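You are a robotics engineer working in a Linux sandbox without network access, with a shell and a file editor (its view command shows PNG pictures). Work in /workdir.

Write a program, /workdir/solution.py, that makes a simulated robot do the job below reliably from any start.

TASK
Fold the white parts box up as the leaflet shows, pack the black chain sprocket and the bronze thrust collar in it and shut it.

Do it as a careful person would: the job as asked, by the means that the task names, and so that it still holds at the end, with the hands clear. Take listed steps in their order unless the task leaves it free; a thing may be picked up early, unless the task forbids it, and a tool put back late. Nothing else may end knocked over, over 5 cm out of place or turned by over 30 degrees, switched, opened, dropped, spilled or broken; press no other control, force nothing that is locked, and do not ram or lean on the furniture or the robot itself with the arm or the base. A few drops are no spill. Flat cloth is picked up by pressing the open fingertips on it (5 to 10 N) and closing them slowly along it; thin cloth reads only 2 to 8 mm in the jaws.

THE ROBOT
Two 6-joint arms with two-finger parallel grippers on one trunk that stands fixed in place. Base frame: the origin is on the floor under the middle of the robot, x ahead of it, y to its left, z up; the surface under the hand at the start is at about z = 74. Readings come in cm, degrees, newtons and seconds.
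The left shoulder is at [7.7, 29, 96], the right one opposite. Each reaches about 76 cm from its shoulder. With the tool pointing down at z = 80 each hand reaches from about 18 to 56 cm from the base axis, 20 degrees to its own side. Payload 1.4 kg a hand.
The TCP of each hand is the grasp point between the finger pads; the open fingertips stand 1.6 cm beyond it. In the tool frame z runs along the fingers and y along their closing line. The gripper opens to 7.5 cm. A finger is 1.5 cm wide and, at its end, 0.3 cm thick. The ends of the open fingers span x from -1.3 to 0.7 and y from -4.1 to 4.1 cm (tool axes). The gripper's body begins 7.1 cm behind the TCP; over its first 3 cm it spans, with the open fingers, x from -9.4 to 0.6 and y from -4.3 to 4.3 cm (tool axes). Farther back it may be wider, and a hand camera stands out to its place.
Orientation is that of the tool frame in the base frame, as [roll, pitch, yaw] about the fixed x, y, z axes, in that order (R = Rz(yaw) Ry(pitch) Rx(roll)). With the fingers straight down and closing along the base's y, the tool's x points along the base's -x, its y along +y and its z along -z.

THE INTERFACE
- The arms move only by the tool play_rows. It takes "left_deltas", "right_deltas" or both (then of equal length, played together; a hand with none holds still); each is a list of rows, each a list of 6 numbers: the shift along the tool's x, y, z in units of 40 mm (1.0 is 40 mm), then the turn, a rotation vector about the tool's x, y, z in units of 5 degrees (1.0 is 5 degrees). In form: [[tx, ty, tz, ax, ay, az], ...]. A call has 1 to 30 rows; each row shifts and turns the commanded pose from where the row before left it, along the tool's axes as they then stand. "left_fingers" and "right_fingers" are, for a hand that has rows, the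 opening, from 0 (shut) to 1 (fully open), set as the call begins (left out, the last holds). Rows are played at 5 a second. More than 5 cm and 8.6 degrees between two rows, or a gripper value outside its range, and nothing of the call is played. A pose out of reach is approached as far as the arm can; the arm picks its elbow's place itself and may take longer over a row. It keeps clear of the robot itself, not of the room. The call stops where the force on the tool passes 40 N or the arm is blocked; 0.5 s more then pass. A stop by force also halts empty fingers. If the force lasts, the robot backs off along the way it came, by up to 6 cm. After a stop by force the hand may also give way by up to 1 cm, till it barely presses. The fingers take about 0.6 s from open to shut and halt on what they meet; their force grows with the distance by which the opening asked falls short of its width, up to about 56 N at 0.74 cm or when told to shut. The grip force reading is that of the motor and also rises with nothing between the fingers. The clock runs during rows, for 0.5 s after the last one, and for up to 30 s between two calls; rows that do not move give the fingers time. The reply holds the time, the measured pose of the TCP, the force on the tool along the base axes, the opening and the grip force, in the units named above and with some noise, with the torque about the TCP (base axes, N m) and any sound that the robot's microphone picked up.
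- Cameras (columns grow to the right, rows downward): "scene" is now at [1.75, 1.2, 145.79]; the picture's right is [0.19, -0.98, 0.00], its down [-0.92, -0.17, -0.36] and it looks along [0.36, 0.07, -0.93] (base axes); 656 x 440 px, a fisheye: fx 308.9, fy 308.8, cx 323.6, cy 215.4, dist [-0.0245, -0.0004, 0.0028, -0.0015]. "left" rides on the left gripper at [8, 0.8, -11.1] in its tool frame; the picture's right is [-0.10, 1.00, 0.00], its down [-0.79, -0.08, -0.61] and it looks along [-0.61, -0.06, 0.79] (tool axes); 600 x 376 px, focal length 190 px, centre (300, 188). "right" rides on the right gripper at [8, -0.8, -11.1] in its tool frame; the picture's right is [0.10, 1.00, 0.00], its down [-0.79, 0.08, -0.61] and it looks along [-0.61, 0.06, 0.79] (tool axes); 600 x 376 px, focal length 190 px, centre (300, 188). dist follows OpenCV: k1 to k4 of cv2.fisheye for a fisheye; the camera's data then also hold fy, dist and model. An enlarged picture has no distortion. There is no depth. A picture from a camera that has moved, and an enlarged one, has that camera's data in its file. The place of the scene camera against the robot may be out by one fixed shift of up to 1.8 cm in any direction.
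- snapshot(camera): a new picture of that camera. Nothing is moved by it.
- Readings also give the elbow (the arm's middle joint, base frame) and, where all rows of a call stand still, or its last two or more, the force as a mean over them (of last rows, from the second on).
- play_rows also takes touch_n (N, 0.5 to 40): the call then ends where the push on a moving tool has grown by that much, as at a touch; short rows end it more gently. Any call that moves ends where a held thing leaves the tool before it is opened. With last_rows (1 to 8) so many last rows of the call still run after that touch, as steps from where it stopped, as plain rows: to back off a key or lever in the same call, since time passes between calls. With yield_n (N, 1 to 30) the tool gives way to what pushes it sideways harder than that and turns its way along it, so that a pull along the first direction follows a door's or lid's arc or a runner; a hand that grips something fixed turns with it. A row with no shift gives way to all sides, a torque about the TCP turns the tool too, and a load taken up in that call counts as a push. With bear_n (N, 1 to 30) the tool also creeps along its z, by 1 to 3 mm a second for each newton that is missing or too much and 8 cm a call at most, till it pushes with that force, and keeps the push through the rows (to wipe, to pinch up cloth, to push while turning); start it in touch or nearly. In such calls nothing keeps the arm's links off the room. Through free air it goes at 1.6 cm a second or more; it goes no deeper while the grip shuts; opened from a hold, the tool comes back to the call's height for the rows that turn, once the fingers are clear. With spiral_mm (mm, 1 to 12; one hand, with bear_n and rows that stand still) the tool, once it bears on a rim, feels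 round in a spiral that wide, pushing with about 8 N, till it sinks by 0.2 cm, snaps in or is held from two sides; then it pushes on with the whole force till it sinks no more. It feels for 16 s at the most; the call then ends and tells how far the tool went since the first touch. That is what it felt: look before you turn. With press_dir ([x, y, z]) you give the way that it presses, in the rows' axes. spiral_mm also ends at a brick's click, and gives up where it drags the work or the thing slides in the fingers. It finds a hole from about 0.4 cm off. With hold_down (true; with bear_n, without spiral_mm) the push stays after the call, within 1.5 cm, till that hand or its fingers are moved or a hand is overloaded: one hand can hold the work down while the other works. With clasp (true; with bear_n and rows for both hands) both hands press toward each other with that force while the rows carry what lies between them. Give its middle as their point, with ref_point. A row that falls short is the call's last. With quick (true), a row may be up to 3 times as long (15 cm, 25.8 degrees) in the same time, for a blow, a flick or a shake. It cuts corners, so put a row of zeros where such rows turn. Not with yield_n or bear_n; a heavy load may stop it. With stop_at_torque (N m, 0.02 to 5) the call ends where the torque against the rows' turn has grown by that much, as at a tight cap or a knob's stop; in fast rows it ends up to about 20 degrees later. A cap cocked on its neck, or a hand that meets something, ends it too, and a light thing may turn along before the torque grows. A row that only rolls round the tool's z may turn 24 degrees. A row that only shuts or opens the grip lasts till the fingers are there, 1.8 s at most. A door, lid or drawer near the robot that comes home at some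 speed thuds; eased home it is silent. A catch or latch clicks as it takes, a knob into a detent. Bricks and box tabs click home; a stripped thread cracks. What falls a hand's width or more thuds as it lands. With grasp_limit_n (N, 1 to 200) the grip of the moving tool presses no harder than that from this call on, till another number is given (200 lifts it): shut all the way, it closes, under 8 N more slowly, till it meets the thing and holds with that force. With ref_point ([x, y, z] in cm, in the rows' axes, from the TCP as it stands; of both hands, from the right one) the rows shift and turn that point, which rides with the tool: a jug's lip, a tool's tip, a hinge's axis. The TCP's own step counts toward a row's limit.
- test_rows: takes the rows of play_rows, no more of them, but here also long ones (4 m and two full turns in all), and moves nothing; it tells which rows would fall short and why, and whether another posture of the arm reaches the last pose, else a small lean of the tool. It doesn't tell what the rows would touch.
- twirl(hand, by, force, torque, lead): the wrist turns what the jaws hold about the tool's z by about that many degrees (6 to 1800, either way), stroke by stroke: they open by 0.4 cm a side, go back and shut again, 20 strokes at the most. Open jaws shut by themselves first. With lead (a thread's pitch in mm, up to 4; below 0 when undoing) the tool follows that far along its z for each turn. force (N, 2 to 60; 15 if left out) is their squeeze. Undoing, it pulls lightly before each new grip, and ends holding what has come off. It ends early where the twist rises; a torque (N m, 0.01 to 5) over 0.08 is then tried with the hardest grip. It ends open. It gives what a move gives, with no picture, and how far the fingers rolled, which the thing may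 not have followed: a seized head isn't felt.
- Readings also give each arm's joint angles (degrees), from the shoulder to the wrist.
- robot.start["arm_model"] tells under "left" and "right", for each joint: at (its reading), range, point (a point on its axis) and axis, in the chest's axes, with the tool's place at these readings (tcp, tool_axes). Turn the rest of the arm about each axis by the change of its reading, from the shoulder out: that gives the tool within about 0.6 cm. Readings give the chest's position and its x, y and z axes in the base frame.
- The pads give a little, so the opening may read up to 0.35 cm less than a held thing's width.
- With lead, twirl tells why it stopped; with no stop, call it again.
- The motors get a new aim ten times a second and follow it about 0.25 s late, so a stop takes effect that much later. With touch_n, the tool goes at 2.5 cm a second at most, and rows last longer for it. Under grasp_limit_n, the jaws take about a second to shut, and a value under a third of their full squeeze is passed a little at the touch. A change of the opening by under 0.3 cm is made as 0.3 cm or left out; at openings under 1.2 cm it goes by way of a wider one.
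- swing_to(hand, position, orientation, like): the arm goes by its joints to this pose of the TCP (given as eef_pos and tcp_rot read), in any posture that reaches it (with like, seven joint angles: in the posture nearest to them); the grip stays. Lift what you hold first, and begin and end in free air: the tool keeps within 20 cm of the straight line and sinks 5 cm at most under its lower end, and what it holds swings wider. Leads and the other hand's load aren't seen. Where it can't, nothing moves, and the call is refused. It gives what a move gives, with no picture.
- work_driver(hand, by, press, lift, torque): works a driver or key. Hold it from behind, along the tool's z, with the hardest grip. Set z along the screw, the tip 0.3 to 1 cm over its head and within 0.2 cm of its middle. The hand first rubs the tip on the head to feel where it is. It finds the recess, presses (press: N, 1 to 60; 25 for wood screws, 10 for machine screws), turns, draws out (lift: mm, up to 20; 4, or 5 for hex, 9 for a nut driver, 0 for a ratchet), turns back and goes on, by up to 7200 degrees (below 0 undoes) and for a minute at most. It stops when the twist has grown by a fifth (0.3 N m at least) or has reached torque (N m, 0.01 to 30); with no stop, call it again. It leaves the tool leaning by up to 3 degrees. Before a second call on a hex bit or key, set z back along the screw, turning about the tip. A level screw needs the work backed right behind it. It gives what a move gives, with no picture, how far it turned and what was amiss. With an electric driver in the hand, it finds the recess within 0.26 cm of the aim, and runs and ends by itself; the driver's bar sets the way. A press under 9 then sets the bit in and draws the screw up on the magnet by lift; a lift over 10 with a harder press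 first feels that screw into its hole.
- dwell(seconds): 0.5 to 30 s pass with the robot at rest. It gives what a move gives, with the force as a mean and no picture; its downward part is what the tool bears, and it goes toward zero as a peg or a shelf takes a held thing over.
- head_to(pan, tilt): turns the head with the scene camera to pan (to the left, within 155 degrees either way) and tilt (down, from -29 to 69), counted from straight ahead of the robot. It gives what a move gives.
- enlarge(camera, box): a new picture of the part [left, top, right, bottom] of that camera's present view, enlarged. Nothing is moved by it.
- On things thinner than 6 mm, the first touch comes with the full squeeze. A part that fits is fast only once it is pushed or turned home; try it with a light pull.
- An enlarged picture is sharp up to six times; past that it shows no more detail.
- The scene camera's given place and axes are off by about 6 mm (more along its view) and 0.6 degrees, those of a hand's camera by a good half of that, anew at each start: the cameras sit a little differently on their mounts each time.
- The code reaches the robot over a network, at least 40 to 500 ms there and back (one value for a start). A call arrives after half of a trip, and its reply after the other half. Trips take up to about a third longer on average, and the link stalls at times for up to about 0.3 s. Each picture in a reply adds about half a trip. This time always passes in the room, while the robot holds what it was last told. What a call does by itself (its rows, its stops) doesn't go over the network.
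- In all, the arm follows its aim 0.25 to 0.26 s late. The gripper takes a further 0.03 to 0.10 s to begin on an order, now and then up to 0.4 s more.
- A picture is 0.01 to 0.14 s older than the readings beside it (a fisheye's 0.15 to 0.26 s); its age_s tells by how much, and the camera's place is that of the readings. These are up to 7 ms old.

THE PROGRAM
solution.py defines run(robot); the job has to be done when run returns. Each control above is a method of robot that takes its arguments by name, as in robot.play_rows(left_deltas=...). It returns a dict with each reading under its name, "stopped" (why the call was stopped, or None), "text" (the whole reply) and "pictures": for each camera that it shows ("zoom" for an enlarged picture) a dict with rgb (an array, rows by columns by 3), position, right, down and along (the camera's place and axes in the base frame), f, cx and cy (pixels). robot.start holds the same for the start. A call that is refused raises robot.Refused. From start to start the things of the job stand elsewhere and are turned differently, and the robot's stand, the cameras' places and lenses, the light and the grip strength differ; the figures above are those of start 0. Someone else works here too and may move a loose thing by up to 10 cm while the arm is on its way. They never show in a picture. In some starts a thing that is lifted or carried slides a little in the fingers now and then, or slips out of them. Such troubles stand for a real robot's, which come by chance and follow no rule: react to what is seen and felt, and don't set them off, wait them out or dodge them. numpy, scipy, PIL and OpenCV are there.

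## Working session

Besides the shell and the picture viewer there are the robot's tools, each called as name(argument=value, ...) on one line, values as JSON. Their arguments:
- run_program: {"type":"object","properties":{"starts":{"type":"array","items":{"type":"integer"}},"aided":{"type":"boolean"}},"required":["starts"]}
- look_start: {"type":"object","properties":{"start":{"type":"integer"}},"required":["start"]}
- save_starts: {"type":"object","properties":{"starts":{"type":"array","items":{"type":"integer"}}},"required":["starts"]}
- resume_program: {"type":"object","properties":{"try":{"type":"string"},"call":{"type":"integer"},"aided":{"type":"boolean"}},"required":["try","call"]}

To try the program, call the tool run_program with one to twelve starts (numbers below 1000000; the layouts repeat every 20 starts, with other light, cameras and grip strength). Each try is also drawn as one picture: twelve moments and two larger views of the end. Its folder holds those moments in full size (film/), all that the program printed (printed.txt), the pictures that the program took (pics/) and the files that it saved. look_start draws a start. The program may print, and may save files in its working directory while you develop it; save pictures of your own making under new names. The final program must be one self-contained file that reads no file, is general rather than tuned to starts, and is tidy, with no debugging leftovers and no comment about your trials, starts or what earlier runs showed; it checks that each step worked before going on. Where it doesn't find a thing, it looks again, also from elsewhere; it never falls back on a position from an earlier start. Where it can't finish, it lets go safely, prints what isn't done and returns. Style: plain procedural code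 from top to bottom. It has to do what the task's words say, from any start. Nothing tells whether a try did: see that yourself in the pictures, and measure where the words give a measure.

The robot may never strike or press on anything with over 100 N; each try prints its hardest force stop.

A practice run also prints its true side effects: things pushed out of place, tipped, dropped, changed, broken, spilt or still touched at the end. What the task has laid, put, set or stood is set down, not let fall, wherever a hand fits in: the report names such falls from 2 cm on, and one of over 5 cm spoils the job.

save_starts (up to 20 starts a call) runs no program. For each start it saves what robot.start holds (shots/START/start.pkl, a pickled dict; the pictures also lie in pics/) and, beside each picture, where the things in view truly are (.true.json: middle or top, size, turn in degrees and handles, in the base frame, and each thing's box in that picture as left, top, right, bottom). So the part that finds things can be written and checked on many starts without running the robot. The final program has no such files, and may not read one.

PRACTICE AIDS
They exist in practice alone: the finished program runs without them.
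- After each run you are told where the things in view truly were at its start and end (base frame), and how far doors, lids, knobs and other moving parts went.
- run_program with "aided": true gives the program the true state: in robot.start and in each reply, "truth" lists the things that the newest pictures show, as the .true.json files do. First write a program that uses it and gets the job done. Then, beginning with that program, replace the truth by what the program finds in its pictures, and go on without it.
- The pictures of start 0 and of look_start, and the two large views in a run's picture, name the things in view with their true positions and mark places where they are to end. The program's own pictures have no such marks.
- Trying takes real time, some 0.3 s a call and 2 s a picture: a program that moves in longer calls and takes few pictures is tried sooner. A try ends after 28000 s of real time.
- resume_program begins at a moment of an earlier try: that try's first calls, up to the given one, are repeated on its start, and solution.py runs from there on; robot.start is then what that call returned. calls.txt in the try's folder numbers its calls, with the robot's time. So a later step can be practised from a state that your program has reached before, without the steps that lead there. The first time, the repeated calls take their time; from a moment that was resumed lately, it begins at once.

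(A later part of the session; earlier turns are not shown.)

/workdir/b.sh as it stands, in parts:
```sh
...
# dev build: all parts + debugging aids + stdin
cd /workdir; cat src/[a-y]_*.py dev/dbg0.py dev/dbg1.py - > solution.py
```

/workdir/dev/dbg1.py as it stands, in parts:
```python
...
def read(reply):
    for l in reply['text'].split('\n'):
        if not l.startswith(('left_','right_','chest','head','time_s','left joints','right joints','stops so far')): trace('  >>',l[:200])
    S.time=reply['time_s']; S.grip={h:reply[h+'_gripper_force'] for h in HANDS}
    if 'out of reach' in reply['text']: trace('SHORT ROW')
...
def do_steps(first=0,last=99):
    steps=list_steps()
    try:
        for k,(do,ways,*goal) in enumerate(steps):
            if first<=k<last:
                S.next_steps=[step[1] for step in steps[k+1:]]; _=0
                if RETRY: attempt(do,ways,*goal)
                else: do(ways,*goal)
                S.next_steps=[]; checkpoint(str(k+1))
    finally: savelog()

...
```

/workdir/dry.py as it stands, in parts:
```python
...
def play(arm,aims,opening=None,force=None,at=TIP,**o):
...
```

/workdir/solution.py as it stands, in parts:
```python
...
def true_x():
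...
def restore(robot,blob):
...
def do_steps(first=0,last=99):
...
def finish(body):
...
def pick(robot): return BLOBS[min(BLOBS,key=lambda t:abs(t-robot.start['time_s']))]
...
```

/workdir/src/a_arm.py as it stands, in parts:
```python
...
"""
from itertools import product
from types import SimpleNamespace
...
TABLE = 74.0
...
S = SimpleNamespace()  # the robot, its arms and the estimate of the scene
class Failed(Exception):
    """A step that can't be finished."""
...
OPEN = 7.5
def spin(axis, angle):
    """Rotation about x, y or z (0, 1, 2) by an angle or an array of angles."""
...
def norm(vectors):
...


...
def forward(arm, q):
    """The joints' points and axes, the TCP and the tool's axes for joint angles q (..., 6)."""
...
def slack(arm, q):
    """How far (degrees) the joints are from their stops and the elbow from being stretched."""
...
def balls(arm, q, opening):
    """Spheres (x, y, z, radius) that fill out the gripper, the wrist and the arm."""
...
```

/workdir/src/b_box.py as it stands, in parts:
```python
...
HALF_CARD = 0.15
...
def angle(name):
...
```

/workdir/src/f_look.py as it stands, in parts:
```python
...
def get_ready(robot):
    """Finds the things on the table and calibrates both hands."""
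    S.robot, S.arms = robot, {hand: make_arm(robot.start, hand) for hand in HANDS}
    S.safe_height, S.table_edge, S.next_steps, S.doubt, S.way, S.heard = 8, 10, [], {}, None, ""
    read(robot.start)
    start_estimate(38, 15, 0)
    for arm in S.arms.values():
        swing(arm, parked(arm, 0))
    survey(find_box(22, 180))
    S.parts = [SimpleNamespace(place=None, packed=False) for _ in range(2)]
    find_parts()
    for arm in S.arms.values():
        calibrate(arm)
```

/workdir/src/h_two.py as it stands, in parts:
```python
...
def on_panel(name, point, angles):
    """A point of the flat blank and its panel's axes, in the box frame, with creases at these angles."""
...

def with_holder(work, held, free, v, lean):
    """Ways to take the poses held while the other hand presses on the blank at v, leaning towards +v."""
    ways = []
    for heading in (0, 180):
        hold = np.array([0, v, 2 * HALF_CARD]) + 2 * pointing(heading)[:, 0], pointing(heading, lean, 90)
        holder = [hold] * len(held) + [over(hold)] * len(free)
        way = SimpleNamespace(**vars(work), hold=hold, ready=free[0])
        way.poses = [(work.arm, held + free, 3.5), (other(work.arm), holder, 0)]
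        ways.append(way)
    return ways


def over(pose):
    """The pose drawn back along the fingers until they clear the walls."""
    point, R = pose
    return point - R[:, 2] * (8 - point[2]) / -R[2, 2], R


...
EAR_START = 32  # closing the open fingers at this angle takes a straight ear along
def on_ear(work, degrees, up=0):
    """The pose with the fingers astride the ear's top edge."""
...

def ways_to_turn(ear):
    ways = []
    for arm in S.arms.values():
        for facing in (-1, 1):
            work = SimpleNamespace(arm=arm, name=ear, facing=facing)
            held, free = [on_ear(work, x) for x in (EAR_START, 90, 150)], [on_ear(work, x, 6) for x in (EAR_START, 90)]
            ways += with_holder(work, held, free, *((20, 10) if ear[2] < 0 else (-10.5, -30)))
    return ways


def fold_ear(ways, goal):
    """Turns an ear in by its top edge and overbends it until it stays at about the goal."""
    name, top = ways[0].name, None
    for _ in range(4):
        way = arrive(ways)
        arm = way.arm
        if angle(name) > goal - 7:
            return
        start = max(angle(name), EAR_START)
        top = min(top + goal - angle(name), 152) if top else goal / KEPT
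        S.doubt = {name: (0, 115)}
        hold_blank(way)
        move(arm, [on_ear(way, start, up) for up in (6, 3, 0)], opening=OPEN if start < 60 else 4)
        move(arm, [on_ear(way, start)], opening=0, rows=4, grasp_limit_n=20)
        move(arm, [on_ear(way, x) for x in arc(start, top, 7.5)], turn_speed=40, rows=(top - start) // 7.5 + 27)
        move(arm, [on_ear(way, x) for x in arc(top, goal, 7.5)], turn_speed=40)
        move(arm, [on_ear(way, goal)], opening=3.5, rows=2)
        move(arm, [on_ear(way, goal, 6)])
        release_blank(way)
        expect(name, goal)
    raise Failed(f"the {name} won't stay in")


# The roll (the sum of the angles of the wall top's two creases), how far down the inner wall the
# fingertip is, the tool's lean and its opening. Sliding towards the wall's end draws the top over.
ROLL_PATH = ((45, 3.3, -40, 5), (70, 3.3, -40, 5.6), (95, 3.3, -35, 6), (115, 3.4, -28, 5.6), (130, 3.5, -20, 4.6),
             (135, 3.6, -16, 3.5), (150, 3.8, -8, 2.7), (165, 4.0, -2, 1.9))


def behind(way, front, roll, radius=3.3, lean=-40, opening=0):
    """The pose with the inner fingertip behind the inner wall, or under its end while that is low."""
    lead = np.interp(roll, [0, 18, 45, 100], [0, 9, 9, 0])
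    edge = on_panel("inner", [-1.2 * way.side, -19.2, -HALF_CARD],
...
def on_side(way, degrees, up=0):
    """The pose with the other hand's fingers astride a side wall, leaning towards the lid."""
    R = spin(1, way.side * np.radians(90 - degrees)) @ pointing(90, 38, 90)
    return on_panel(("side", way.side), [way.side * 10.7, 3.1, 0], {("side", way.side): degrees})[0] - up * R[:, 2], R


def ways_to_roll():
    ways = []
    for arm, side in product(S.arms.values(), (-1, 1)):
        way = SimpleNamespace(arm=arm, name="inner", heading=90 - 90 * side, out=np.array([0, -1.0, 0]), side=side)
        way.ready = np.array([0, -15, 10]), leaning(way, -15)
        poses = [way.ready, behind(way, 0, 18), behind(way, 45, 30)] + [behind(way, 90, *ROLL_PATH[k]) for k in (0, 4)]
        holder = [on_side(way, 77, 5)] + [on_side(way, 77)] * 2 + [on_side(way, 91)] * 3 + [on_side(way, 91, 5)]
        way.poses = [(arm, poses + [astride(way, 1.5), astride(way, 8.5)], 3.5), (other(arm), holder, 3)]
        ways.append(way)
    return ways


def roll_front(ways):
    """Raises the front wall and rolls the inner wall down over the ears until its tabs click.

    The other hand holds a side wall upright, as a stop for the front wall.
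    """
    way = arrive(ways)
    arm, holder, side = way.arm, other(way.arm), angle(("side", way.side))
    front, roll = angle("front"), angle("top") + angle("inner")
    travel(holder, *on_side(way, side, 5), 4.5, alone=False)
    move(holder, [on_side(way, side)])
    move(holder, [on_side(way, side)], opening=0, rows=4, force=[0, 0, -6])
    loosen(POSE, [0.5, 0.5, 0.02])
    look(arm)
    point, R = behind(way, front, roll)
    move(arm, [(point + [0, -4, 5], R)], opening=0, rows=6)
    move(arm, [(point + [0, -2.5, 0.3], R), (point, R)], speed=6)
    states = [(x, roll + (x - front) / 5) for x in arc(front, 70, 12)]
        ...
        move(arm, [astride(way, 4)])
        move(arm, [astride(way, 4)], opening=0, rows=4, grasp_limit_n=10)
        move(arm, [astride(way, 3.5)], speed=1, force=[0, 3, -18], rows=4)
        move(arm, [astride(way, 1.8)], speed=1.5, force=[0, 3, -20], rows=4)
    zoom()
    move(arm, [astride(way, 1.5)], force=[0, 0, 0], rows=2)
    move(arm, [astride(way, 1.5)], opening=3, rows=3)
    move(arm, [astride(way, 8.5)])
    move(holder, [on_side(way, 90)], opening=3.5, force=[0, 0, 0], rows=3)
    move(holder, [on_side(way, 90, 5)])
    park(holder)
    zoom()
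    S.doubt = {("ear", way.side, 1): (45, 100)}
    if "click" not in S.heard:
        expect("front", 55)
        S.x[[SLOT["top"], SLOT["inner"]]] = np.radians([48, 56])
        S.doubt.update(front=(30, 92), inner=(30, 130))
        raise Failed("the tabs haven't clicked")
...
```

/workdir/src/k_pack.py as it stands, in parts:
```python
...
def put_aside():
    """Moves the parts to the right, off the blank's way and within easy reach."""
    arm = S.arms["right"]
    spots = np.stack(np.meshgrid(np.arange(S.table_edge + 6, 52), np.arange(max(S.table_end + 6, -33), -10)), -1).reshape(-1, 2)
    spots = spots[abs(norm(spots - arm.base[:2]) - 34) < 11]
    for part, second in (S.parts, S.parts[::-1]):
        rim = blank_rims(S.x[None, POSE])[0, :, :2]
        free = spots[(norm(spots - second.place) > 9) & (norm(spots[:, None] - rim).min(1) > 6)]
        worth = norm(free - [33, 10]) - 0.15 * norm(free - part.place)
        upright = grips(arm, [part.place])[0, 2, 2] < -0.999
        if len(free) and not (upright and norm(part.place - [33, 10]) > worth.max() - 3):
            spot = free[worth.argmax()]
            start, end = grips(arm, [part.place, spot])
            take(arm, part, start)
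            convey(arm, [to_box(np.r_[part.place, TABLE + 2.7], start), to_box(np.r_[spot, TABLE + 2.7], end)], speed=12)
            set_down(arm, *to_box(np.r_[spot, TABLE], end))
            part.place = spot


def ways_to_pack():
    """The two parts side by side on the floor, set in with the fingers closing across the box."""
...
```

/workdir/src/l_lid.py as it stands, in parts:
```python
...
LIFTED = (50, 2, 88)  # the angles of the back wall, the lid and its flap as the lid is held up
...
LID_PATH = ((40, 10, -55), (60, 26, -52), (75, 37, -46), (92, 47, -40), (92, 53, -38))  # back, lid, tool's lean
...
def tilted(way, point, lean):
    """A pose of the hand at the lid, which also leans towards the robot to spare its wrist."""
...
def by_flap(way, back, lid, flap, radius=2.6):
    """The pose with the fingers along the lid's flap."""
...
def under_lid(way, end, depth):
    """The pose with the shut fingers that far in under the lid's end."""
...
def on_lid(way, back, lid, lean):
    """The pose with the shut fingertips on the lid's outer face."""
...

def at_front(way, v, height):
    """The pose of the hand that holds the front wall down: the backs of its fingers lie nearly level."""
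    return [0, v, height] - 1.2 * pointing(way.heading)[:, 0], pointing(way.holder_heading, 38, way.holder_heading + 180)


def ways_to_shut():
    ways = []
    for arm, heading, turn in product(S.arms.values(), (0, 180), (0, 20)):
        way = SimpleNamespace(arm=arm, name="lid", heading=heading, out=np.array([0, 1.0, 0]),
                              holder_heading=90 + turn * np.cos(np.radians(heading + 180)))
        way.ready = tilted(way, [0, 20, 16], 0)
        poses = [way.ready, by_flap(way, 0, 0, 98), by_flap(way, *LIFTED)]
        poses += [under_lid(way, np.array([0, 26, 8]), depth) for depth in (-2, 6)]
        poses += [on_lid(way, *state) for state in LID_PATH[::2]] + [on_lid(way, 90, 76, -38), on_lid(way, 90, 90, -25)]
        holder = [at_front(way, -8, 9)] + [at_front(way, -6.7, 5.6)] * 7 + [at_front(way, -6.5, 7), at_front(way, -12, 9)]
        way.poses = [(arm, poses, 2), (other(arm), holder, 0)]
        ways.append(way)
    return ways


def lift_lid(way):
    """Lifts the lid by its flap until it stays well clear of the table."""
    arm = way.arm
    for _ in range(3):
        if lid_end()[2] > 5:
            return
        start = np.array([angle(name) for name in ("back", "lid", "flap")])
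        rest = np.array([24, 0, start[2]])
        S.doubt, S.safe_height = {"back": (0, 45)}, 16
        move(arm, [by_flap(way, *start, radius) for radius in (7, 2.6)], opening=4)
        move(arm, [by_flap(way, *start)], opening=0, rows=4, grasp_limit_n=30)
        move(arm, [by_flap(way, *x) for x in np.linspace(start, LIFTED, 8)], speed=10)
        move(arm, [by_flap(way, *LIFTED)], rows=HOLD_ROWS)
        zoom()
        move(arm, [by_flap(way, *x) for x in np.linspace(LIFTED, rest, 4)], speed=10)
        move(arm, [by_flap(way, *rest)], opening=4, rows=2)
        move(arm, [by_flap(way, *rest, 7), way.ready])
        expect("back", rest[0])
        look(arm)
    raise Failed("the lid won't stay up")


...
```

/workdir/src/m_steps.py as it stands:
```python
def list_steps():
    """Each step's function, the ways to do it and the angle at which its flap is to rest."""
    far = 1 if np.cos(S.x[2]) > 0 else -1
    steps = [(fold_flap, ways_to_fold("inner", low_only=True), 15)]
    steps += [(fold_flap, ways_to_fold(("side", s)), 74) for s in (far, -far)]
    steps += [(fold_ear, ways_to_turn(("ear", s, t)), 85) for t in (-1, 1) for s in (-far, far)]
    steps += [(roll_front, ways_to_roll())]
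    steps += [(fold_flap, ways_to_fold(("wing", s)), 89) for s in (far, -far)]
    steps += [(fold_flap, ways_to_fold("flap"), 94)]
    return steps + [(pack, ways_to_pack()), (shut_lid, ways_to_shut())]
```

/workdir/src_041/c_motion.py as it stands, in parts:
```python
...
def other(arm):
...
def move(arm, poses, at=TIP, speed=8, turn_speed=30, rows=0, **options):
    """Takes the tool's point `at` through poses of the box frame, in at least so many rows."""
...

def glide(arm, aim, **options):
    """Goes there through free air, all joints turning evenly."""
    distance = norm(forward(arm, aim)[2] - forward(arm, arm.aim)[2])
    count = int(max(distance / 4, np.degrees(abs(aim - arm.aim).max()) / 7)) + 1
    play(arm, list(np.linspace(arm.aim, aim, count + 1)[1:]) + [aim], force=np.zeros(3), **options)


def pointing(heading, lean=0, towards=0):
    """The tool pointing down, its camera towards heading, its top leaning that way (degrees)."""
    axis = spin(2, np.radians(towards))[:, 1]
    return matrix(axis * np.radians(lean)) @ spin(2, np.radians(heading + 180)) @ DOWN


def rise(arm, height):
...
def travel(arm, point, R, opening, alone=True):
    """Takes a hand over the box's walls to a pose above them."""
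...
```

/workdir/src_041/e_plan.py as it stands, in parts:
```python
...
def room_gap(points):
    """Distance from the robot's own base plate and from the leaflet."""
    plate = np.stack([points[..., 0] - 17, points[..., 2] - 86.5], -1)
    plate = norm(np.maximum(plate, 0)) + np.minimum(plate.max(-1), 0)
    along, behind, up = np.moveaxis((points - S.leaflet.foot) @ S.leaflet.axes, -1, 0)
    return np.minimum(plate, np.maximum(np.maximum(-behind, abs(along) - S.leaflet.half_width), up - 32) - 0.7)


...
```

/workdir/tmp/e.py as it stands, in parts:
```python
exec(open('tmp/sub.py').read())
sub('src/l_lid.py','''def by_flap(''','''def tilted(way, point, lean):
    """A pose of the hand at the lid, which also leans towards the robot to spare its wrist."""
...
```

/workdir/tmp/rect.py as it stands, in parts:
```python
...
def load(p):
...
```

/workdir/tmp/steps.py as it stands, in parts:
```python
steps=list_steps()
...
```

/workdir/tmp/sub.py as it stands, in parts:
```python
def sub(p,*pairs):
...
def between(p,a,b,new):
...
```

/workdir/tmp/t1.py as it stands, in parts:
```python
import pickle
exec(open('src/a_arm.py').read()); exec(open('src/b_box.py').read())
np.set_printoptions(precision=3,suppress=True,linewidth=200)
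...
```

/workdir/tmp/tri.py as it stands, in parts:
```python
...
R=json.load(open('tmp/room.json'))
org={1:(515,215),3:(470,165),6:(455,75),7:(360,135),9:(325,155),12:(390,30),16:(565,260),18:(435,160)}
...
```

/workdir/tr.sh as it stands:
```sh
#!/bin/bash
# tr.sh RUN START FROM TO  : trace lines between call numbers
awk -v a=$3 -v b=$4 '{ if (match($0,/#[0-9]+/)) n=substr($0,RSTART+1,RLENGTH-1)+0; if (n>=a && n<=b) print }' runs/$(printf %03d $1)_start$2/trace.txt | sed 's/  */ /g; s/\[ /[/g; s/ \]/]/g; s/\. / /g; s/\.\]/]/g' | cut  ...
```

```bash
cd /workdir; ./tr.sh 39 0 618 640 250; ./tr.sh 39 4 600 606 250; ./tr.sh 41 18 283 292 250
```

```text
#618 shut_lid:5 r [0 -8.2 3.5] d [0.1 0.2 0.2] F [-4 -2 3] op 0.00 g 13 inner=22 flap=96 s-=74 w-=90 e--=82 s+=76 w+=94 e+-=83 e++=69 B[31.8, 5.6, 74.1],0,0
#619 shut_lid:7 l [0 25.5 3] d [-0.2 0.2 -0.1] F [3 4 -3] op 0.00 g 32 inner=22 back=14 flap=96 s-=74 w-=90 e--=82 s+=76 w+=94 e+-=83 B[31.8, 5.5, 74.1],0,0
#620 shut_lid:9 l [0 23.8 8] d [-0.1 0.2 -0.3] F [3 3 -2] op 0.00 g 31 inner=22 back=25 lid=4 flap=96 s-=74 w-=90 e--=82 s+=76 w+=94 e+-=83 B[31.8, 5.4, 74.1],0,0
#621 shut_lid:9 l [0 20 12.3] d [-0.1 0.4 -0.2] F [3 3 -2] op 0.00 g 32 inner=22 back=38 lid=9 flap=96 s-=74 w-=90 e--=82 s+=76 w+=94 e+-=83 B[31.8, 5.3, 74.1],0,0
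#622 shut_lid:9 l [0 13.9 13.8] d [0.1 0.4 -0.3] F [5 3 -1] op 0.00 g 33 inner=22 back=54 lid=10 flap=96 s-=72 w-=90 e--=82 s+=74 w+=94 e+-=86 B[31.8, 4.3, 74.1],0,0
#623 shut_lid:9 l [0 11.3 10.8] d [-0.1 0.5 -0.2] F [1 2 1] op 0.00 g 32 inner=22 back=56 lid=8 flap=96 s-=72 w-=90 e--=82 s+=73 w+=94 e+-=92 B[31.9, 3.4, 74.1],0,0
#624 shut_lid:9 l [0 9.2 9.8] d [-0.1 0.2 -0.2] F [0 1 2] op 0.00 g 32 back=58 lid=7 flap=96 s-=72 w-=90 e--=82 e-+=77 s+=73 w+=94 e+-=99 B[32.2, 1.8, 74.1],1,0
#625 shut_lid:9 l [0 5.4 9.5] d [-0.2 0.4 -0.3] F [1 2 -3] op 0.00 g 32 back=65 lid=6 flap=96 s-=72 w-=90 e--=82 e-+=81 s+=72 w+=94 e+-=106 e++=80 B[32.6, -0.3, 74.2],3,0
#626 shut_lid:9 l [0 4.4 8.8] d [-0.1 0.1 0] F [-2 2 -2] op 0.00 g 33 back=68 lid=7 flap=96 s-=72 w-=90 e--=82 e-+=81 s+=72 w+=94 e+-=85 e++=81 B[32.7, -0.8, 74.1],3,0
#627 shut_lid:9 l [0 2.5 8.8] d [-0.1 0.3 0.1] F [-3 2 -1] op 0.00 g 32 back=73 lid=7 flap=96 s-=71 w-=90 e--=82 e-+=83 s+=72 w+=94 e+-=84 e++=83 B[32.5, -1.8, 74.1],2,0
#628 shut_lid:9 l [0 0.7 8.5] d [-0.1 0.3 -0] F [-5 4 0] op 0.00 g 32 back=79 lid=6 flap=96 s-=71 w-=90 e--=82 e-+=85 s+=72 w+=94 e+-=84 e++=86 B[32.4, -2.7, 74.1],2,0
#629 shut_lid:10 l [0 0.5 8] d [-0.3 1.8 -2.1] F [1 1 2] op 0.00 g 32 back=76 lid=6 flap=96 s-=71 w-=90 e--=82 e-+=84 s+=72 w+=94 e+-=84 e++=84 B[32.4, -2.7, 74.1],2,0
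#632 shut_lid:12 r [0 -10.5 6.7] d [-0 -0.1 -0] F [-1 1 -3] op 0.00 g 13 back=76 lid=6 s-=71 w-=90 e--=82 e-+=84 s+=72 w+=94 e+-=80 e++=84 B[32.4, -2.7, 74.1],2,0
#633 shut_lid:13 r [0 -5.8 6.7] d [-0 0 0] F [-3 -2 2] op 0.00 g 13 back=76 lid=6 flap=96 s-=71 w-=90 e--=82 e-+=84 s+=72 w+=94 e+-=80 e++=84 B[32.4, -2.7, 74.1],2,0
#635 shut_lid:15 r [0 -12 8] d [0 -0.1 -0.1] F [4 1 -2] op 0.00 g 12 back=76 lid=6 s-=71 w-=90 e--=82 e-+=84 s+=72 w+=94 e+-=80 e++=84 B[32.4, -2.7, 74.1],2,0
#636 shut_lid:16 l [0 0.1 6] d [-0.7 3.4 -3.9] F [0 0 2] op 0.00 g 32 back=72 lid=6 s-=71 w-=90 e--=82 e-+=84 s+=72 w+=94 e+-=80 e++=83 B[32.3, -2.9, 74.1],2,0
== 1269 #637 CHECKPOINT pressed back=72 lid=6 s-=71 w-=90 e--=82 e-+=84 s+=72 w+=94 e+-=80 e++=83 B[32.3, -2.9, 74.1],2,0
#638 shut_lid:19 l [0 0.4 7.5] d [0 0.9 -0.6] F [-1 -0 -4] op 0.00 g 32 back=77 lid=6 flap=96 s-=71 w-=90 e--=82 e-+=85 s+=72 w+=94 e+-=80 e++=85 B[32.3, -3.1, 74.1],0,0
#639 shut_lid:20 l [0 2.1 10.7] d [-0.2 0.1 -0.2] F [-1 -1 -3] op 0.00 g 33 back=74 lid=6 flap=96 s-=71 w-=90 e--=82 e-+=84 s+=72 w+=94 e+-=80 e++=84 B[32.3, -3.1, 74.1],0,0
== 1274 #640 shut_lid back=74 lid=6 flap=96 s-=71 w-=90 e--=82 e-+=84 s+=72 w+=94 e+-=80 e++=84 B[32.3, -3.1, 74.1],0,0
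== 1274 #640 CHECKPOINT 14 back=74 lid=6 flap=96 s-=71 w-=90 e--=82 e-+=84 s+=72 w+=94 e+-=80 e++=84 B[32.3, -3.1, 74.1],0,0
== 1274 #640 end back=74 lid=6 flap=96 s-=71 w-=90 e--=82 e-+=84 s+=72 w+=94 e+-=80 e++=84 B[32.3, -3.1, 74.1],0,0
#600 lift_lid:10 l [-2 27.1 2.8] d [-0.1 -0.1 -0.1] F [1 -1 2] op 4.00 g 0 flap=98 s-=75 w-=92 e--=84 e-+=82 s+=78 w+=91 e+-=78 e++=81 B[30.7, 3.6, 74.1],-16,0
#601 lift_lid:11 l [-2 27.1 2.8] d [-0.1 0.1 -0.2] F [3 -1 6] op 0.22 g 29 flap=98 s-=75 w-=92 e--=84 e-+=82 s+=78 w+=91 e+-=78 e++=81 B[30.7, 3.6, 74.1],-16,0
#602 lift_lid:12 l [-2 19.7 15.8] d [-0 -0.2 -0.2] F [-5 2 -2] op 0.22 g 29 inner=28 back=9 lid=8 flap=103 s-=75 w-=92 e--=84 e-+=82 s+=78 w+=91 e+-=78 e++=81 B[29.7, 0.3, 76.1],-17,15
#603 lift_lid:13 l [-2 19.7 15.8] d [-0.1 -0.2 -0.1] F [-5 4 -0] op 0.22 g 29 inner=28 back=9 lid=8 flap=103 s-=75 w-=92 e--=84 e-+=82 s+=78 w+=91 e+-=78 e++=81 B[29.7, 0.2, 76.2],-17,15
#604 lift_lid:14 l [-2 23.9 10.9] d [-0.1 -0.4 -0.6] F [4 -3 -1] op 0.22 g 29 inner=28 back=7 lid=6 flap=105 s-=75 w-=92 e--=84 e-+=82 s+=78 w+=91 e++=81 B[30.4, 2.1, 75.0],-16,7
#605 lift_lid:15 l [-2 23.9 10.9] d [-0.2 -0.4 -0.6] F [-1 1 0] op 4.03 g 0 flap=98 s-=75 w-=92 e--=84 e-+=82 s+=78 w+=91 e+-=78 e++=80 B[30.4, 2.1, 74.1],-16,0
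#606 lift_lid:16 l [-2 21.2 14.4] d [-0.1 -0.1 -0.3] F [-1 1 -3] op 4.03 g 0 front=51 flap=98 s-=75 w-=92 e--=84 e-+=82 s+=78 w+=91 e+-=78 e++=80 B[30.4, 2.1, 74.1],-16,0
#285 roll_front:36 l [-1.2 -7.3 1.5] d [-0.7 0.3 -1] F [-3 2 -2] op 0.84 g 55 front=90 top=80 inner=100 s-=89 e--=90 e-+=84 s+=91 e+-=90 e++=84 B[36.0, 8.4, 74.1],175,0
#286 roll_front:37 l [-1.2 -7.3 1.5] d [0.1 -0.1 -0.9] F [-3 1 -2] op 3.04 g 0 front=90 top=80 inner=99 s-=89 e--=90 e-+=84 s+=91 e+-=90 e++=84 B[36.0, 8.4, 74.1],175,0
#287 roll_front:38 l [-1.2 -7.3 8.5] d [-0.1 -0.1 -0.4] F [-1 1 -2] op 3.04 g 0 front=90 top=80 inner=99 s-=89 e--=90 e-+=84 s+=91 e+-=90 e++=84 B[36.0, 8.4, 74.1],175,0
#288 roll_front:39 r [7.6 3.1 3.2] d [-0.2 0.6 -0.3] F [-3 -3 -1] op 3.51 g 0 front=90 top=80 inner=99 s-=89 e--=90 e-+=84 s+=91 e+-=90 e++=70 B[35.9, 8.3, 74.2],175,0
#289 roll_front:40 r [7.6 6.2 7.1] d [-0.3 0 0.1] F [-1 -4 -2] op 3.51 g 0 front=90 top=80 inner=99 s-=89 e--=90 e-+=84 s+=91 e+-=90 e++=70 B[35.9, 8.3, 74.2],175,0
#290 rise:5 r [7.6 6.2 8] d [-0.2 0.1 0] F [2 -0 -3] op 3.51 g 0 front=90 top=80 inner=99 s-=89 e--=90 e-+=84 s+=91 e+-=90 e++=70 B[35.9, 8.3, 74.2],175,0
#291 park:3 r [4.7 48.7 23.6] d [0.2 0.3 0.1] F [-1 -1 -2] op 3.51 g 0 front=90 top=80 inner=99 s-=89 e--=90 e-+=84 s+=91 e+-=90 e++=70 B[35.9, 8.3, 74.2],175,0
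== 625 #292 roll_front front=90 top=80 inner=99 s-=89 e--=90 e-+=84 s+=91 e+-=90 e++=70 B[35.9, 8.3, 74.2],175,0
== 625 #292 CHECKPOINT 8 front=90 top=80 inner=99 s-=89 e--=90 e-+=84 s+=91 e+-=90 e++=70 B[35.9, 8.3, 74.2],175,0
```

```bash
cd /workdir; cp -r src src_042; cat tmp/sub.py tmp/run_lid.py tmp/lid.py tmp/steps.py; cat > tmp/e1.py <<'E'
exec(open('tmp/sub.py').read())
sub('src/e_plan.py','''    """Distance from the robot's own base plate and from the leaflet."""
    plate = np.stack([points[..., 0] - 17, points[..., 2] - 86.5], -1)
    plate = norm(np.maximum(plate, 0)) + np.minimum(plate.max(-1), 0)
    along, behind, up = np.moveaxis((points - S.leaflet.foot) @ S.leaflet.axes, -1, 0)
    return np.minimum(plate, np.maximum(np.maximum(-behind, abs(along) - S.leaflet.half_width), up - 32) - 0.7)
''','''    """Distance from the robot's own base plate, from the leaflet and from the higher bench at the table's end."""
    x, y, z = np.moveaxis(points, -1, 0)
    plate = np.stack([x - 17, z - 86.5], -1)
    plate = norm(np.maximum(plate, 0)) + np.minimum(plate.max(-1), 0)
    along, behind, up = np.moveaxis((points - S.leaflet.foot) @ S.leaflet.axes, -1, 0)
    leaflet = np.max([-behind, abs(along) - S.leaflet.half_width, up - 32], 0) - 0.7
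    return np.min([plate, leaflet, np.max([S.table_edge + 26 - x, y - S.table_end - 4, z - 102], 0)], 0)
''')
between('src/h_two.py','def with_holder(','def over(pose)','''def on_blank(v, lean):
    """Poses that press on the flat blank at v, leaning towards +v."""
    return [(np.array([0, v, 2 * HALF_CARD]) + 2 * pointing(x)[:, 0], pointing(x, lean, 90)) for x in (0, 180)]


def at_front(heading, v=-6.9, height=6.1, u=0):
    """The pose that presses on the rolled wall, with the backs of the fingers nearly level."""
    return np.array([u, v, height]), pointing(heading, 38, heading + 180)


''')
between('src/h_two.py','def ways_to_turn(','def fold_ear(','''def ways_to_turn(ear, holds):
    """Each way to turn an ear while the other hand takes one of these holds."""
    ways = []
    for arm, facing, hold in product(S.arms.values(), (-1, 1), holds):
        way = SimpleNamespace(arm=arm, name=ear, facing=facing, hold=hold)
        held, free = [on_ear(way, x) for x in (EAR_START, 90, 153)], [on_ear(way, x, 6) for x in (EAR_START, 90)]
        way.poses, way.ready = [(arm, held + free, 3.5), (other(arm), [hold] * 3 + [over(hold)] * 2, 0)], free[0]
        ways.append(way)
    return ways


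''')
sub('src/h_two.py','''def fold_ear(ways, goal):
    """Turns an ear in by its top edge and overbends it until it stays at about the goal."""''','''def fold_ear(ways, goal, least):
    """Turns an ear in by its top edge and overbends it until it stays at about the goal."""''')
sub('src/h_two.py','if angle(name) > goal - 7:','if angle(name) > least:')
sub('src/h_two.py','min(top + goal - angle(name), 152) if top','min(top + goal - angle(name), 159) if top')
sub('src/h_two.py','''    raise Failed(f"the {name} won't stay in")
''','''    raise Failed(f"the {name} won't stay in")


BACK_EAR = (91, 85)  # a back ear that stands out farther jams the back wall


def mend_ears(_):
    """Turns the back ears in again where they have opened."""
    for ear in (("ear", s, 1) for s in (-1, 1)):
        if angle(ear) < BACK_EAR[1]:
            fold_ear(ways_to_turn(ear, [at_front(x) for x in (70, 90, 110)]), *BACK_EAR)
''')
sub('src/h_two.py','''    R = spin(1, way.side * np.radians(90 - degrees)) @ pointing(90, 38, 90)
    return on_panel(("side", way.side), [way.side * 10.7, 3.1, 0], {("side", way.side): degrees})[0] - up * R[:, 2], R
''','''    point = on_panel(("side", way.side), [way.side * (11.1 + up), 2.8 + 0.4 * up, 0], {("side", way.side): degrees})[0]
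    return point, spin(1, way.side * np.radians(90 - degrees)) @ pointing(90, 37, 90)
''')
sub('src/h_two.py','holder = [on_side(way, 77, 5)] + [on_side(way, 77)] * 2 + [on_side(way, 91)] * 3 + [on_side(way, 91, 5)]','holder = [on_side(way, 77, 4)] + [on_side(way, 77)] * 2 + [on_side(way, 91)] * 3 + [on_side(way, 91, 4)]')
sub('src/h_two.py','travel(holder, *on_side(way, side, 5), 4.5, alone=False)','travel(holder, *on_side(way, side, 4), 4, alone=False)')
sub('src/h_two.py','''    move(holder, [on_side(way, 90)], opening=3.5, force=[0, 0, 0], rows=3)
    move(holder, [on_side(way, 90, 5)])''','''    move(holder, [on_side(way, 90)], opening=2.5, force=[0, 0, 0], rows=3)
    move(holder, [on_side(way, 90, 4)])''')
sub('src/m_steps.py','''    steps += [(fold_ear, ways_to_turn(("ear", s, t)), 85) for t in (-1, 1) for s in (-far, far)]
''','''    steps += [(fold_ear, ways_to_turn(("ear", s, -1), on_blank(20, 10)), 85, 78) for s in (-far, far)]
    steps += [(fold_ear, ways_to_turn(("ear", s, 1), on_blank(-10.5, -30)), *BACK_EAR) for s in (-far, far)]
''')
sub('src/m_steps.py','''[(pack, ways_to_pack())''','''[(mend_ears, []), (pack, ways_to_pack())''')
sub('dev/dbg1.py','S.next_steps=[step[1] for step in steps[k+1:]]','S.next_steps=[step[1] for step in steps[k+1:] if step[1]]')
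between('src/l_lid.py','def at_front(','def lift_lid(','''def ways_to_shut():
    ways = []
    for arm, heading, turn in product(S.arms.values(), (0, 180), (0, 20)):
        way = SimpleNamespace(arm=arm, name="lid", heading=heading, out=np.array([0, 1.0, 0]))
        way.front = partial(at_front, 90 - turn * np.cos(np.radians(heading)), u=1.2 * np.cos(np.radians(heading)))
        way.ready = tilted(way, [0, 20, 16], 0)
        poses = [way.ready, by_flap(way, 0, 0, 98), by_flap(way, *LIFTED)]
        poses += [under_lid(way, np.array([0, 26, height]), depth) for height, depth in ((14, -2), (7, -2), (7, 6))]
        poses += [on_lid(way, *state) for state in LID_PATH[::2]] + [on_lid(way, 90, 76, -38), on_lid(way, 90, 90, -25)]
        holder = [way.front(-8, 9)] + [way.front()] * 8 + [way.front(-6.5, 7), way.front(-12, 9)]
        way.poses = [(arm, poses, 2), (other(arm), holder, 0)]
        ways.append(way)
    return ways


''')
s=open('src/l_lid.py').read().replace('at_front(way, -6.7, 5.6)','way.front()').replace('at_front(way, ','way.front(').replace('S.doubt, S.safe_height = {"back": (0, 45)}, 16','S.doubt, S.safe_height = {"back": (0, 45), "lid": (0, 30)}, 16')
open('src/l_lid.py','w').write(s)
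sub('src/a_arm.py','from itertools import product','from functools import partial\nfrom itertools import product')
E
python3 tmp/e1.py; export OMP_NUM_THREADS=1; time python3 dry.py 18 | tail -32
```

```text
def sub(p,*pairs):
    s=open(p).read()
    for a,b in zip(pairs[::2],pairs[1::2]):
        assert s.count(a)==1,(p,a,s.count(a)); s=s.replace(a,b)
    open(p,'w').write(s)
def between(p,a,b,new):
    s=open(p).read(); i=s.index(a); j=s.index(b,i) if b else len(s); open(p,'w').write(s[:i]+new+s[j:])
def run(robot):
    def body():
        restore(robot,pick(robot)); S.x[3:17]=true_x()[3:17]; S.doubt={}; do_steps(11,99)
    finish(body)
for nm,a in {'front':90,'top':80,'inner':100,'flap':96,**{('side',s):90 for s in(-1,1)},**{('wing',s):91 for s in(-1,1)},**{('ear',s,t):88 for s in(-1,1) for t in(-1,1)}}.items(): S.x[SLOT[nm]]=np.radians(a)
for p in S.parts: p.packed=True
def survey(ways):
    y0=np.pi*(np.cos(S.x[2])<0)
    boxes=np.stack(np.meshgrid(np.arange(26,47,1.5),np.arange(-21,36,3.),y0+np.radians(np.arange(-64,65,8))),-1).reshape(-1,3); boxes=boxes[blank_margins(boxes)>.7]
    m=np.max([margins(w,boxes) for w in ways],0); o=m.argmax(); print('  n>1',(m>1).sum(),'of',len(m),'best',boxes[o,:2],np.degrees(boxes[o,2]).round(),m[o].round(1)); return np.r_[boxes[o,:2],np.degrees(boxes[o,2])]
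steps=list_steps()
for k,(do,ways,*goal) in enumerate(steps):
    S.next_steps=[step[1] for step in steps[k+1:]]; do(ways,*goal)
  TIGHT calibrate 11 r arms/room/joint/table [29.5  0.5 10.3 10.9] {}Traceback (most recent call last):
  File "/workdir/dry.py", line 74, in <module>
    put_aside(); print('parts',[np.round(p).tolist() for p in R['parts']],[p.place.round().tolist() for p in S.parts],round(CLOCK[0]))
    ~~~~~~~~~^^
  File "SRC", line 1375, in put_aside
  File "SRC", line 1304, in grips
Failed: a part is out of reach

real	0m1.657s
user	0m1.217s
sys	0m0.255s
```

```bash
cd /workdir; cat >> tmp/tri.py <<'E'
for s in org:
    p=pickle.load(open(f'shots/{s}/start.pkl','rb'))['pictures']['scene']
    K=np.array([[p['f'],0,p['cx']],[0,p['fy'],p['cy']],[0,0,1]]); o=[]
    for pts,z in ((cor,90),(top,98)):
        px=np.array(org[s])+np.array(pts[s])/4
        u=cv2.fisheye.undistortPoints(px.reshape(1,1,2).astype(float),K,np.array(p['dist'],float))[0,0]
        d=u[0]*np.array(p['right'])+u[1]*np.array(p['down'])+np.array(p['along'])
        o.append((np.array(p['position'])+d*(z-p['position'][2])/d[2]).round(1))
    print(s,*o,R[str(s)]['edge'],R[str(s)]['end'],np.round(R[str(s)]['foot'],1))
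for s in R: print(s,np.round(R[s]['parts']).tolist(),round(R[s]['edge']),round(R[s]['end']),end=' | ')
E
python3 tmp/tri.py | tail -9
```

```text
1 [ 57.  -49.1  90. ] [ 56.8 -51.2  98. ] 23.5 -50.0 [71  5]
3 [ 54.1 -37.1  90. ] [ 53.5 -39.1  98. ] 21.0 -39.0 [60 22]
6 [ 46.3 -47.5  90. ] [ 46.4 -50.4  98. ] 17.5 -49.5 [53 18]
7 [ 52. -38.  90.] [ 52.5 -40.8  98. ] 19.5 -39.5 [66 18]
9 [ 52.5 -32.3  90. ] [ 53.2 -34.8  98. ] 20.0 -33.5 [64 36]
12 [ 58.8 -38.6  90. ] [ 59.1 -41.5  98. ] 25.0 -39.0 [68 16]
16 [ 52.4 -41.8  90. ] [ 52.5 -43.6  98. ] 19.5 -44.0 [66 20]
18 [ 47.  -32.4  90. ] [ 46.6 -34.4  98. ] 19.5 -35.0 [60 22]
0 [[40.0, -21.0], [62.0, -8.0]] 24 -40 | 1 [[53.0, -17.0], [38.0, -14.0]] 24 -50 | 2 [[61.0, -10.0], [41.0, -18.0]] 24 -40 | 3 [[25.0, -1.0], [42.0, -21.0]] 21 -39 | 4 [[47.0, -11.0], [56.0, 2.0]] 20 -30 | 5 [[41.0, 2.0], [31.0, -0.0]] 18 -34 | 6 [[34.0, -25.0], [52.0, -18.0]] 18 -50 | 7 [[38.0, -18.0], [50.0, -18.0]] 20 -40 | 8 [[55.0, -3.0], [25.0, -20.0]] 20 -34 | 9 [[61.0, -4.0], [50.0, -4.0]] 20 -34 | 10 [[47.0, -24.0], [60.0, -11.0]] 24 -40 | 11 [[37.0, -6.0], [27.0, -12.0]] 20 -39 | 12 [[37.0, -8.0], [54.0, -17.0]] 25 -39 | 13 [[48.0, -6.0], [45.0, -15.0]] 19 -40 | 14 [[24.0, -15.0], [48.0, -5.0]] 18 -38 | 15 [[30.0, -12.0], [47.0, -10.0]] 19 -39 | 16 [[40.0, -11.0], [56.0, -18.0]] 20 -44 | 17 [[26.0, -9.0], [58.0, -8.0]] 19 -39 | 18 [[38.0, -9.0], [51.0, -7.0]] 20 -35 | 19 [[61.0, -14.0], [49.0, -15.0]] 20 -44 | 
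```

```bash
cd /workdir; cat > tmp/e1.py <<'E'
exec(open('tmp/sub.py').read())
sub('src/e_plan.py','y - S.table_end - 4, z - 102]','y - S.table_end - 3, z - 100]')
sub('src/k_pack.py','''    spots = spots[abs(norm(spots - arm.base[:2]) - 34) < 11]
''','''    spots = spots[(abs(norm(spots - arm.base[:2]) - 34) < 11) & (room_gap(np.insert(spots, 2, TABLE, 1)) > 9)]
''')
sub('tmp/steps.py','in steps[k+1:]]','in steps[k+1:] if step[1]]')
E
python3 tmp/e1.py; export OMP_NUM_THREADS=1; time python3 dry.py 18 | tail -32
```

```text
  TIGHT take 2 r arms/room/joint/table [32.3  0.3 12.6 11. ] {}
parts [[38.0, -9.0], [51.0, -7.0]] [[36.0, -29.0], [50.0, -22.0]] 81
  TIGHT station 20 r arms/room/joint/table [52.9 -2.4 10.3 13.4] {}
  drag l to [38. 21.] -160.0
124s 58 fold_flap inner l cpu 0.3
171s 77 fold_flap ('side', -1) l cpu 0.1
217s 95 fold_flap ('side', 1) l cpu 0.2
258s 109 fold_ear ('ear', 1, -1) l cpu 0.2
299s 123 fold_ear ('ear', -1, -1) l cpu 0.2
  carry l to [33.5  9. ] -176.0
357s 145 fold_ear ('ear', 1, 1) r cpu 1.7
397s 159 fold_ear ('ear', -1, 1) r cpu 0.2
  carry l to [33.5  9. ] -176.0
  TIGHT roll_front 10 r arms/room/joint/table [14.1  1.7 42.3  4.8] {('side', 1): -0.4}
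  TIGHT roll_front 20 r arms/room/joint/table [12.1  2.7 45.4  4.9] {('side', 1): -0.7}
  TIGHT roll_front 39 r arms/room/joint/table [ 6.2  4.5 51.6  5. ] {('side', 1): -0.3}
  TIGHT roll_front 40 r arms/room/joint/table [ 6.3  4.7 51.2  6.4] {('side', 1): -0.3}
464s 191 roll_front inner l cpu 2.1
  TIGHT arrive 5 r arms/room/joint/table [37.6 -0.  11.5 11.9] {}
536s 220 fold_flap ('wing', -1) r cpu 0.3
  TIGHT station 20 r arms/room/joint/table [40.9  0.  10.3 14. ] {}
  carry l to [41.  9.] -192.0
624s 255 fold_flap ('wing', 1) r cpu 1.3
691s 282 fold_flap flap r cpu 0.3
  carry l to [33.5  6. ] -176.0
771s 322 pack  r cpu 1.6
  carry l to [35.  6.] -176.0
869s 359 shut_lid lid r cpu 3.9
real	0m13.720s
user	0m12.111s
sys	0m1.422s
```

```bash
cd /workdir; cat > tmp/e1.py <<'E'
exec(open('tmp/sub.py').read())
between('src/c_motion.py','def glide(','def pointing(','''def glide(arm, aim, **options):
    """Goes there through free air, all joints turning evenly; the arm draws back where something is in its way."""
    distance = norm(forward(arm, aim)[2] - forward(arm, arm.aim)[2])
    shares = np.linspace(0, 1, int(max(distance / 4, np.degrees(abs(aim - arm.aim).max()) / 7)) + 2)[1:, None]
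    bows = np.arange(4)[:, None, None] * np.sin(np.pi * shares) * np.radians([0, -9, 6, 1, 0, 0])
    paths = arm.aim + (aim - arm.aim) * shares + bows
    centres, radii = balls(arm, paths, OPEN)
    ease = np.minimum((room_gap(centres) - radii).min(2), slack(arm, paths))
    path = paths[np.argmax(np.minimum(ease, 2).sum(1) - 0.3 * np.arange(4))]
    play(arm, list(path) + [aim], force=np.zeros(3), **options)


''')
sub('src/f_look.py','''    S.safe_height, S.table_edge, S.next_steps, S.doubt, S.way, S.heard = 8, 10, [], {}, None, ""
''','''    S.safe_height, S.table_edge, S.next_steps, S.doubt, S.way, S.heard = 8, 10, [], {}, None, ""
''')
E
python3 tmp/e1.py; export OMP_NUM_THREADS=1; python3 dry.py 18 | grep -v roll_front | grep "TIGHT\|shut"; python3 dry.py 0 | grep -v roll_front| grep "TIGHT\|shut"; cat ck.py
```

```text
869s 359 shut_lid lid r cpu 3.6
861s 352 shut_lid lid l cpu 2.8
# usage: ck.py RUN:START:tag ...  -> prints BLOBS (time -> blob) for embedding
import sys,glob,zlib,base64,pickle
out={}
for a in sys.argv[1:]:
    r,s,t=a.split(':'); f=glob.glob(f'runs/{int(r):03d}_*start{s}*/**/ck_{t}.pkl',recursive=True)
    f=[x for x in f if f'start{s}/' in x or f'start{s}_' in x][0]; b=open(f,'rb').read(); keep,call=pickle.loads(b)
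    out[keep['time']]=base64.b64encode(zlib.compress(b)); print('call',call,f,file=sys.stderr)
print('BLOBS=%r'%out); print("def pick(robot): return BLOBS[min(BLOBS,key=lambda t:abs(t-robot.start['time_s']))]")
```

```bash
cd /workdir; cat > tmp/e1.py <<'E'
exec(open('tmp/sub.py').read())
sub('src/f_look.py','''    S.safe_height, S.table_edge, S.next_steps, S.doubt, S.way, S.heard = 8, 10, [], {}, None, ""
''','''    S.safe_height, S.next_steps, S.doubt, S.way, S.heard = 8, [], {}, None, ""
    S.table_edge, S.table_end, S.leaflet = 10, -100, SimpleNamespace(foot=0, axes=np.eye(3), half_width=0)
''')
E
python3 tmp/e1.py; cat > tmp/run_lid.py <<'E'
def run(robot):
    def body():
        restore(robot,pick(robot)); S.x[3:17]=true_x()[3:17]; S.doubt={}; do_steps(11,12); do_steps(13,99)
    finish(body)
E
(python3 ck.py 41:18:11; cat tmp/run_lid.py) | ./b.sh; python3 -c "import ast;ast.parse(open('solution.py').read())"
```

```text
call 423 runs/041_start18/ck_11.pkl
```

resume_program(try="041_start18", call=423, aided=true)

```text
start 18: the program ran to its end; ended at 1002 s after 41 calls; force stops 0; side effects: order box left back ear is still touched; order box roll is still touched; picture: runs/043_start18/film.png
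truly, at the start (base frame, cm): white parts box middle [28.8, 29.9, 74.1], turned -160.0 degrees; black chain sprocket middle [38.2, -8.7, 74.8], turned 78.0 degrees; white parts box inside top [28.9, 29.7, 74.3], turned -160.0 degrees; bronze thrust collar middle [50.9, -7.2, 74.8], turned -3.0 degrees; white parts box back wall middle [32.3, 20.1, 74.1], turned to -0.0 degrees (shut 90.0, open 0.0); white parts box right side middle [19.0, 26.4, 74.1], turned to -0.0 degrees (shut 90.0, open 0.0); white parts box left side middle [38.7, 33.4, 74.1], turned to -0.0 degrees (shut 90.0, open 0.0); white parts box right back ear middle [22.5, 16.7, 74.1], turned to 0.0 degrees (shut 90.0, open 0.0); white parts box left back ear middle [42.1, 23.7, 74.1], turned to 0.0 degrees (shut 90.0, open 0.0); white parts box front wall middle [25.3, 39.7, 74.1], turned to -0.0 degrees (shut 90.0, open 0.0); white parts box wall top middle [24.3, 42.6, 74.1], turned to -0.0 degrees (shut 90.0, open 0.0); white parts box left front ear middle [35.2, 43.0, 74.1], turned to -0.0 degrees (shut 90.0, open 0.0); white parts box lid middle [35.7, 10.7, 74.1], turned to 0.0 degrees (shut 90.0, open 0.0); white parts box inner wall middle [23.3, 45.5, 74.1], turned to -0.0 degrees (shut 90.0, open 0.0); white parts box right lid wing middle [27.0, 7.3, 74.1], turned to 0.0 degrees (shut 90.0, open 0.0); white parts box left lid wing middle [44.5, 13.6, 74.1], turned to 0.0 degrees (shut 90.0, open 0.0)
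truly, at the end (base frame, cm): white parts box middle [40.7, 9.1, 74.1], turned 159.0 degrees; black chain sprocket middle [49.4, -29.2, 74.8], turned 46.0 degrees; white parts box inside top [40.6, 9.0, 74.3], turned 159.0 degrees; bronze thrust collar middle [39.7, -28.7, 74.8], turned -27.0 degrees; white parts box wall top middle [43.3, 15.9, 79.7], turned to 84.8 degrees (shut 90.0, open 0.0); white parts box left back ear middle [42.3, 0.3, 77.0], turned to 83.8 degrees (shut 90.0, open 0.0); white parts box inner wall middle [43.2, 15.6, 77.0], turned to 94.5 degrees (shut 90.0, open 0.0); white parts box front wall middle [43.5, 16.2, 76.9], turned to 90.5 degrees (shut 90.0, open 0.0); white parts box right front ear middle [39.0, 17.7, 76.9], turned to 90.1 degrees (shut 90.0, open 0.0); white parts box left front ear middle [47.8, 14.2, 77.0], turned to 90.1 degrees (shut 90.0, open 0.0); white parts box back wall middle [36.9, -0.6, 74.1], turned to 0.0 degrees (shut 90.0, open 0.0); white parts box left side middle [47.9, 6.3, 76.9], turned to 89.0 degrees (shut 90.0, open 0.0); white parts box right back ear middle [33.1, 3.2, 76.9], turned to 70.3 degrees (shut 90.0, open 0.0); white parts box right side middle [33.6, 11.9, 76.9], turned to 90.3 degrees (shut 90.0, open 0.0); white parts box left lid wing middle [39.8, -12.7, 76.3], turned to 90.0 degrees (shut 90.0, open 0.0); white parts box lid middle [33.3, -9.8, 74.1], turned to -0.0 degrees (shut 90.0, open 0.0)
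truly, parts that move: white parts box back wall turns from 90 (shut) to 0 (open) degrees: -0 at the start, -0 to 0.1 on the way, 0 at the end; white parts box right side turns from 90 (shut) to 0 (open) degrees: -0 at the start, -0 to 90.5 on the way, 90.3 at the end; white parts box left side turns from 90 (shut) to 0 (open) degrees: -0 at the start, -0 to 89 on the way, 89 at the end; white parts box right back ear turns from 90 (shut) to 0 (open) degrees: 0 at the start, 0 to 70.3 on the way, 70.3 at the end; white parts box left back ear turns from 90 (shut) to 0 (open) degrees: 0 at the start, 0 to 142.6 on the way, 83.8 at the end; white parts box front wall turns from 90 (shut) to 0 (open) degrees: -0 at the start, -0 to 90.5 on the way, 90.5 at the end; white parts box wall top turns from 90 (shut) to 0 (open) degrees: -0 at the start, -0 to 84.8 on the way, 84.8 at the end; white parts box left front ear turns from 90 (shut) to 0 (open) degrees: -0 at the start, -0 to 90.8 on the way, 90.1 at the end
FAILED a pose is out of the right arm's reach
1002 #464 end front=90 top=85 inner=94 s-=89 w-=90 e--=90 e-+=84 s+=90 e+-=90 e++=70 B[40.7, 9.1, 74.1],159,0
real 314
```

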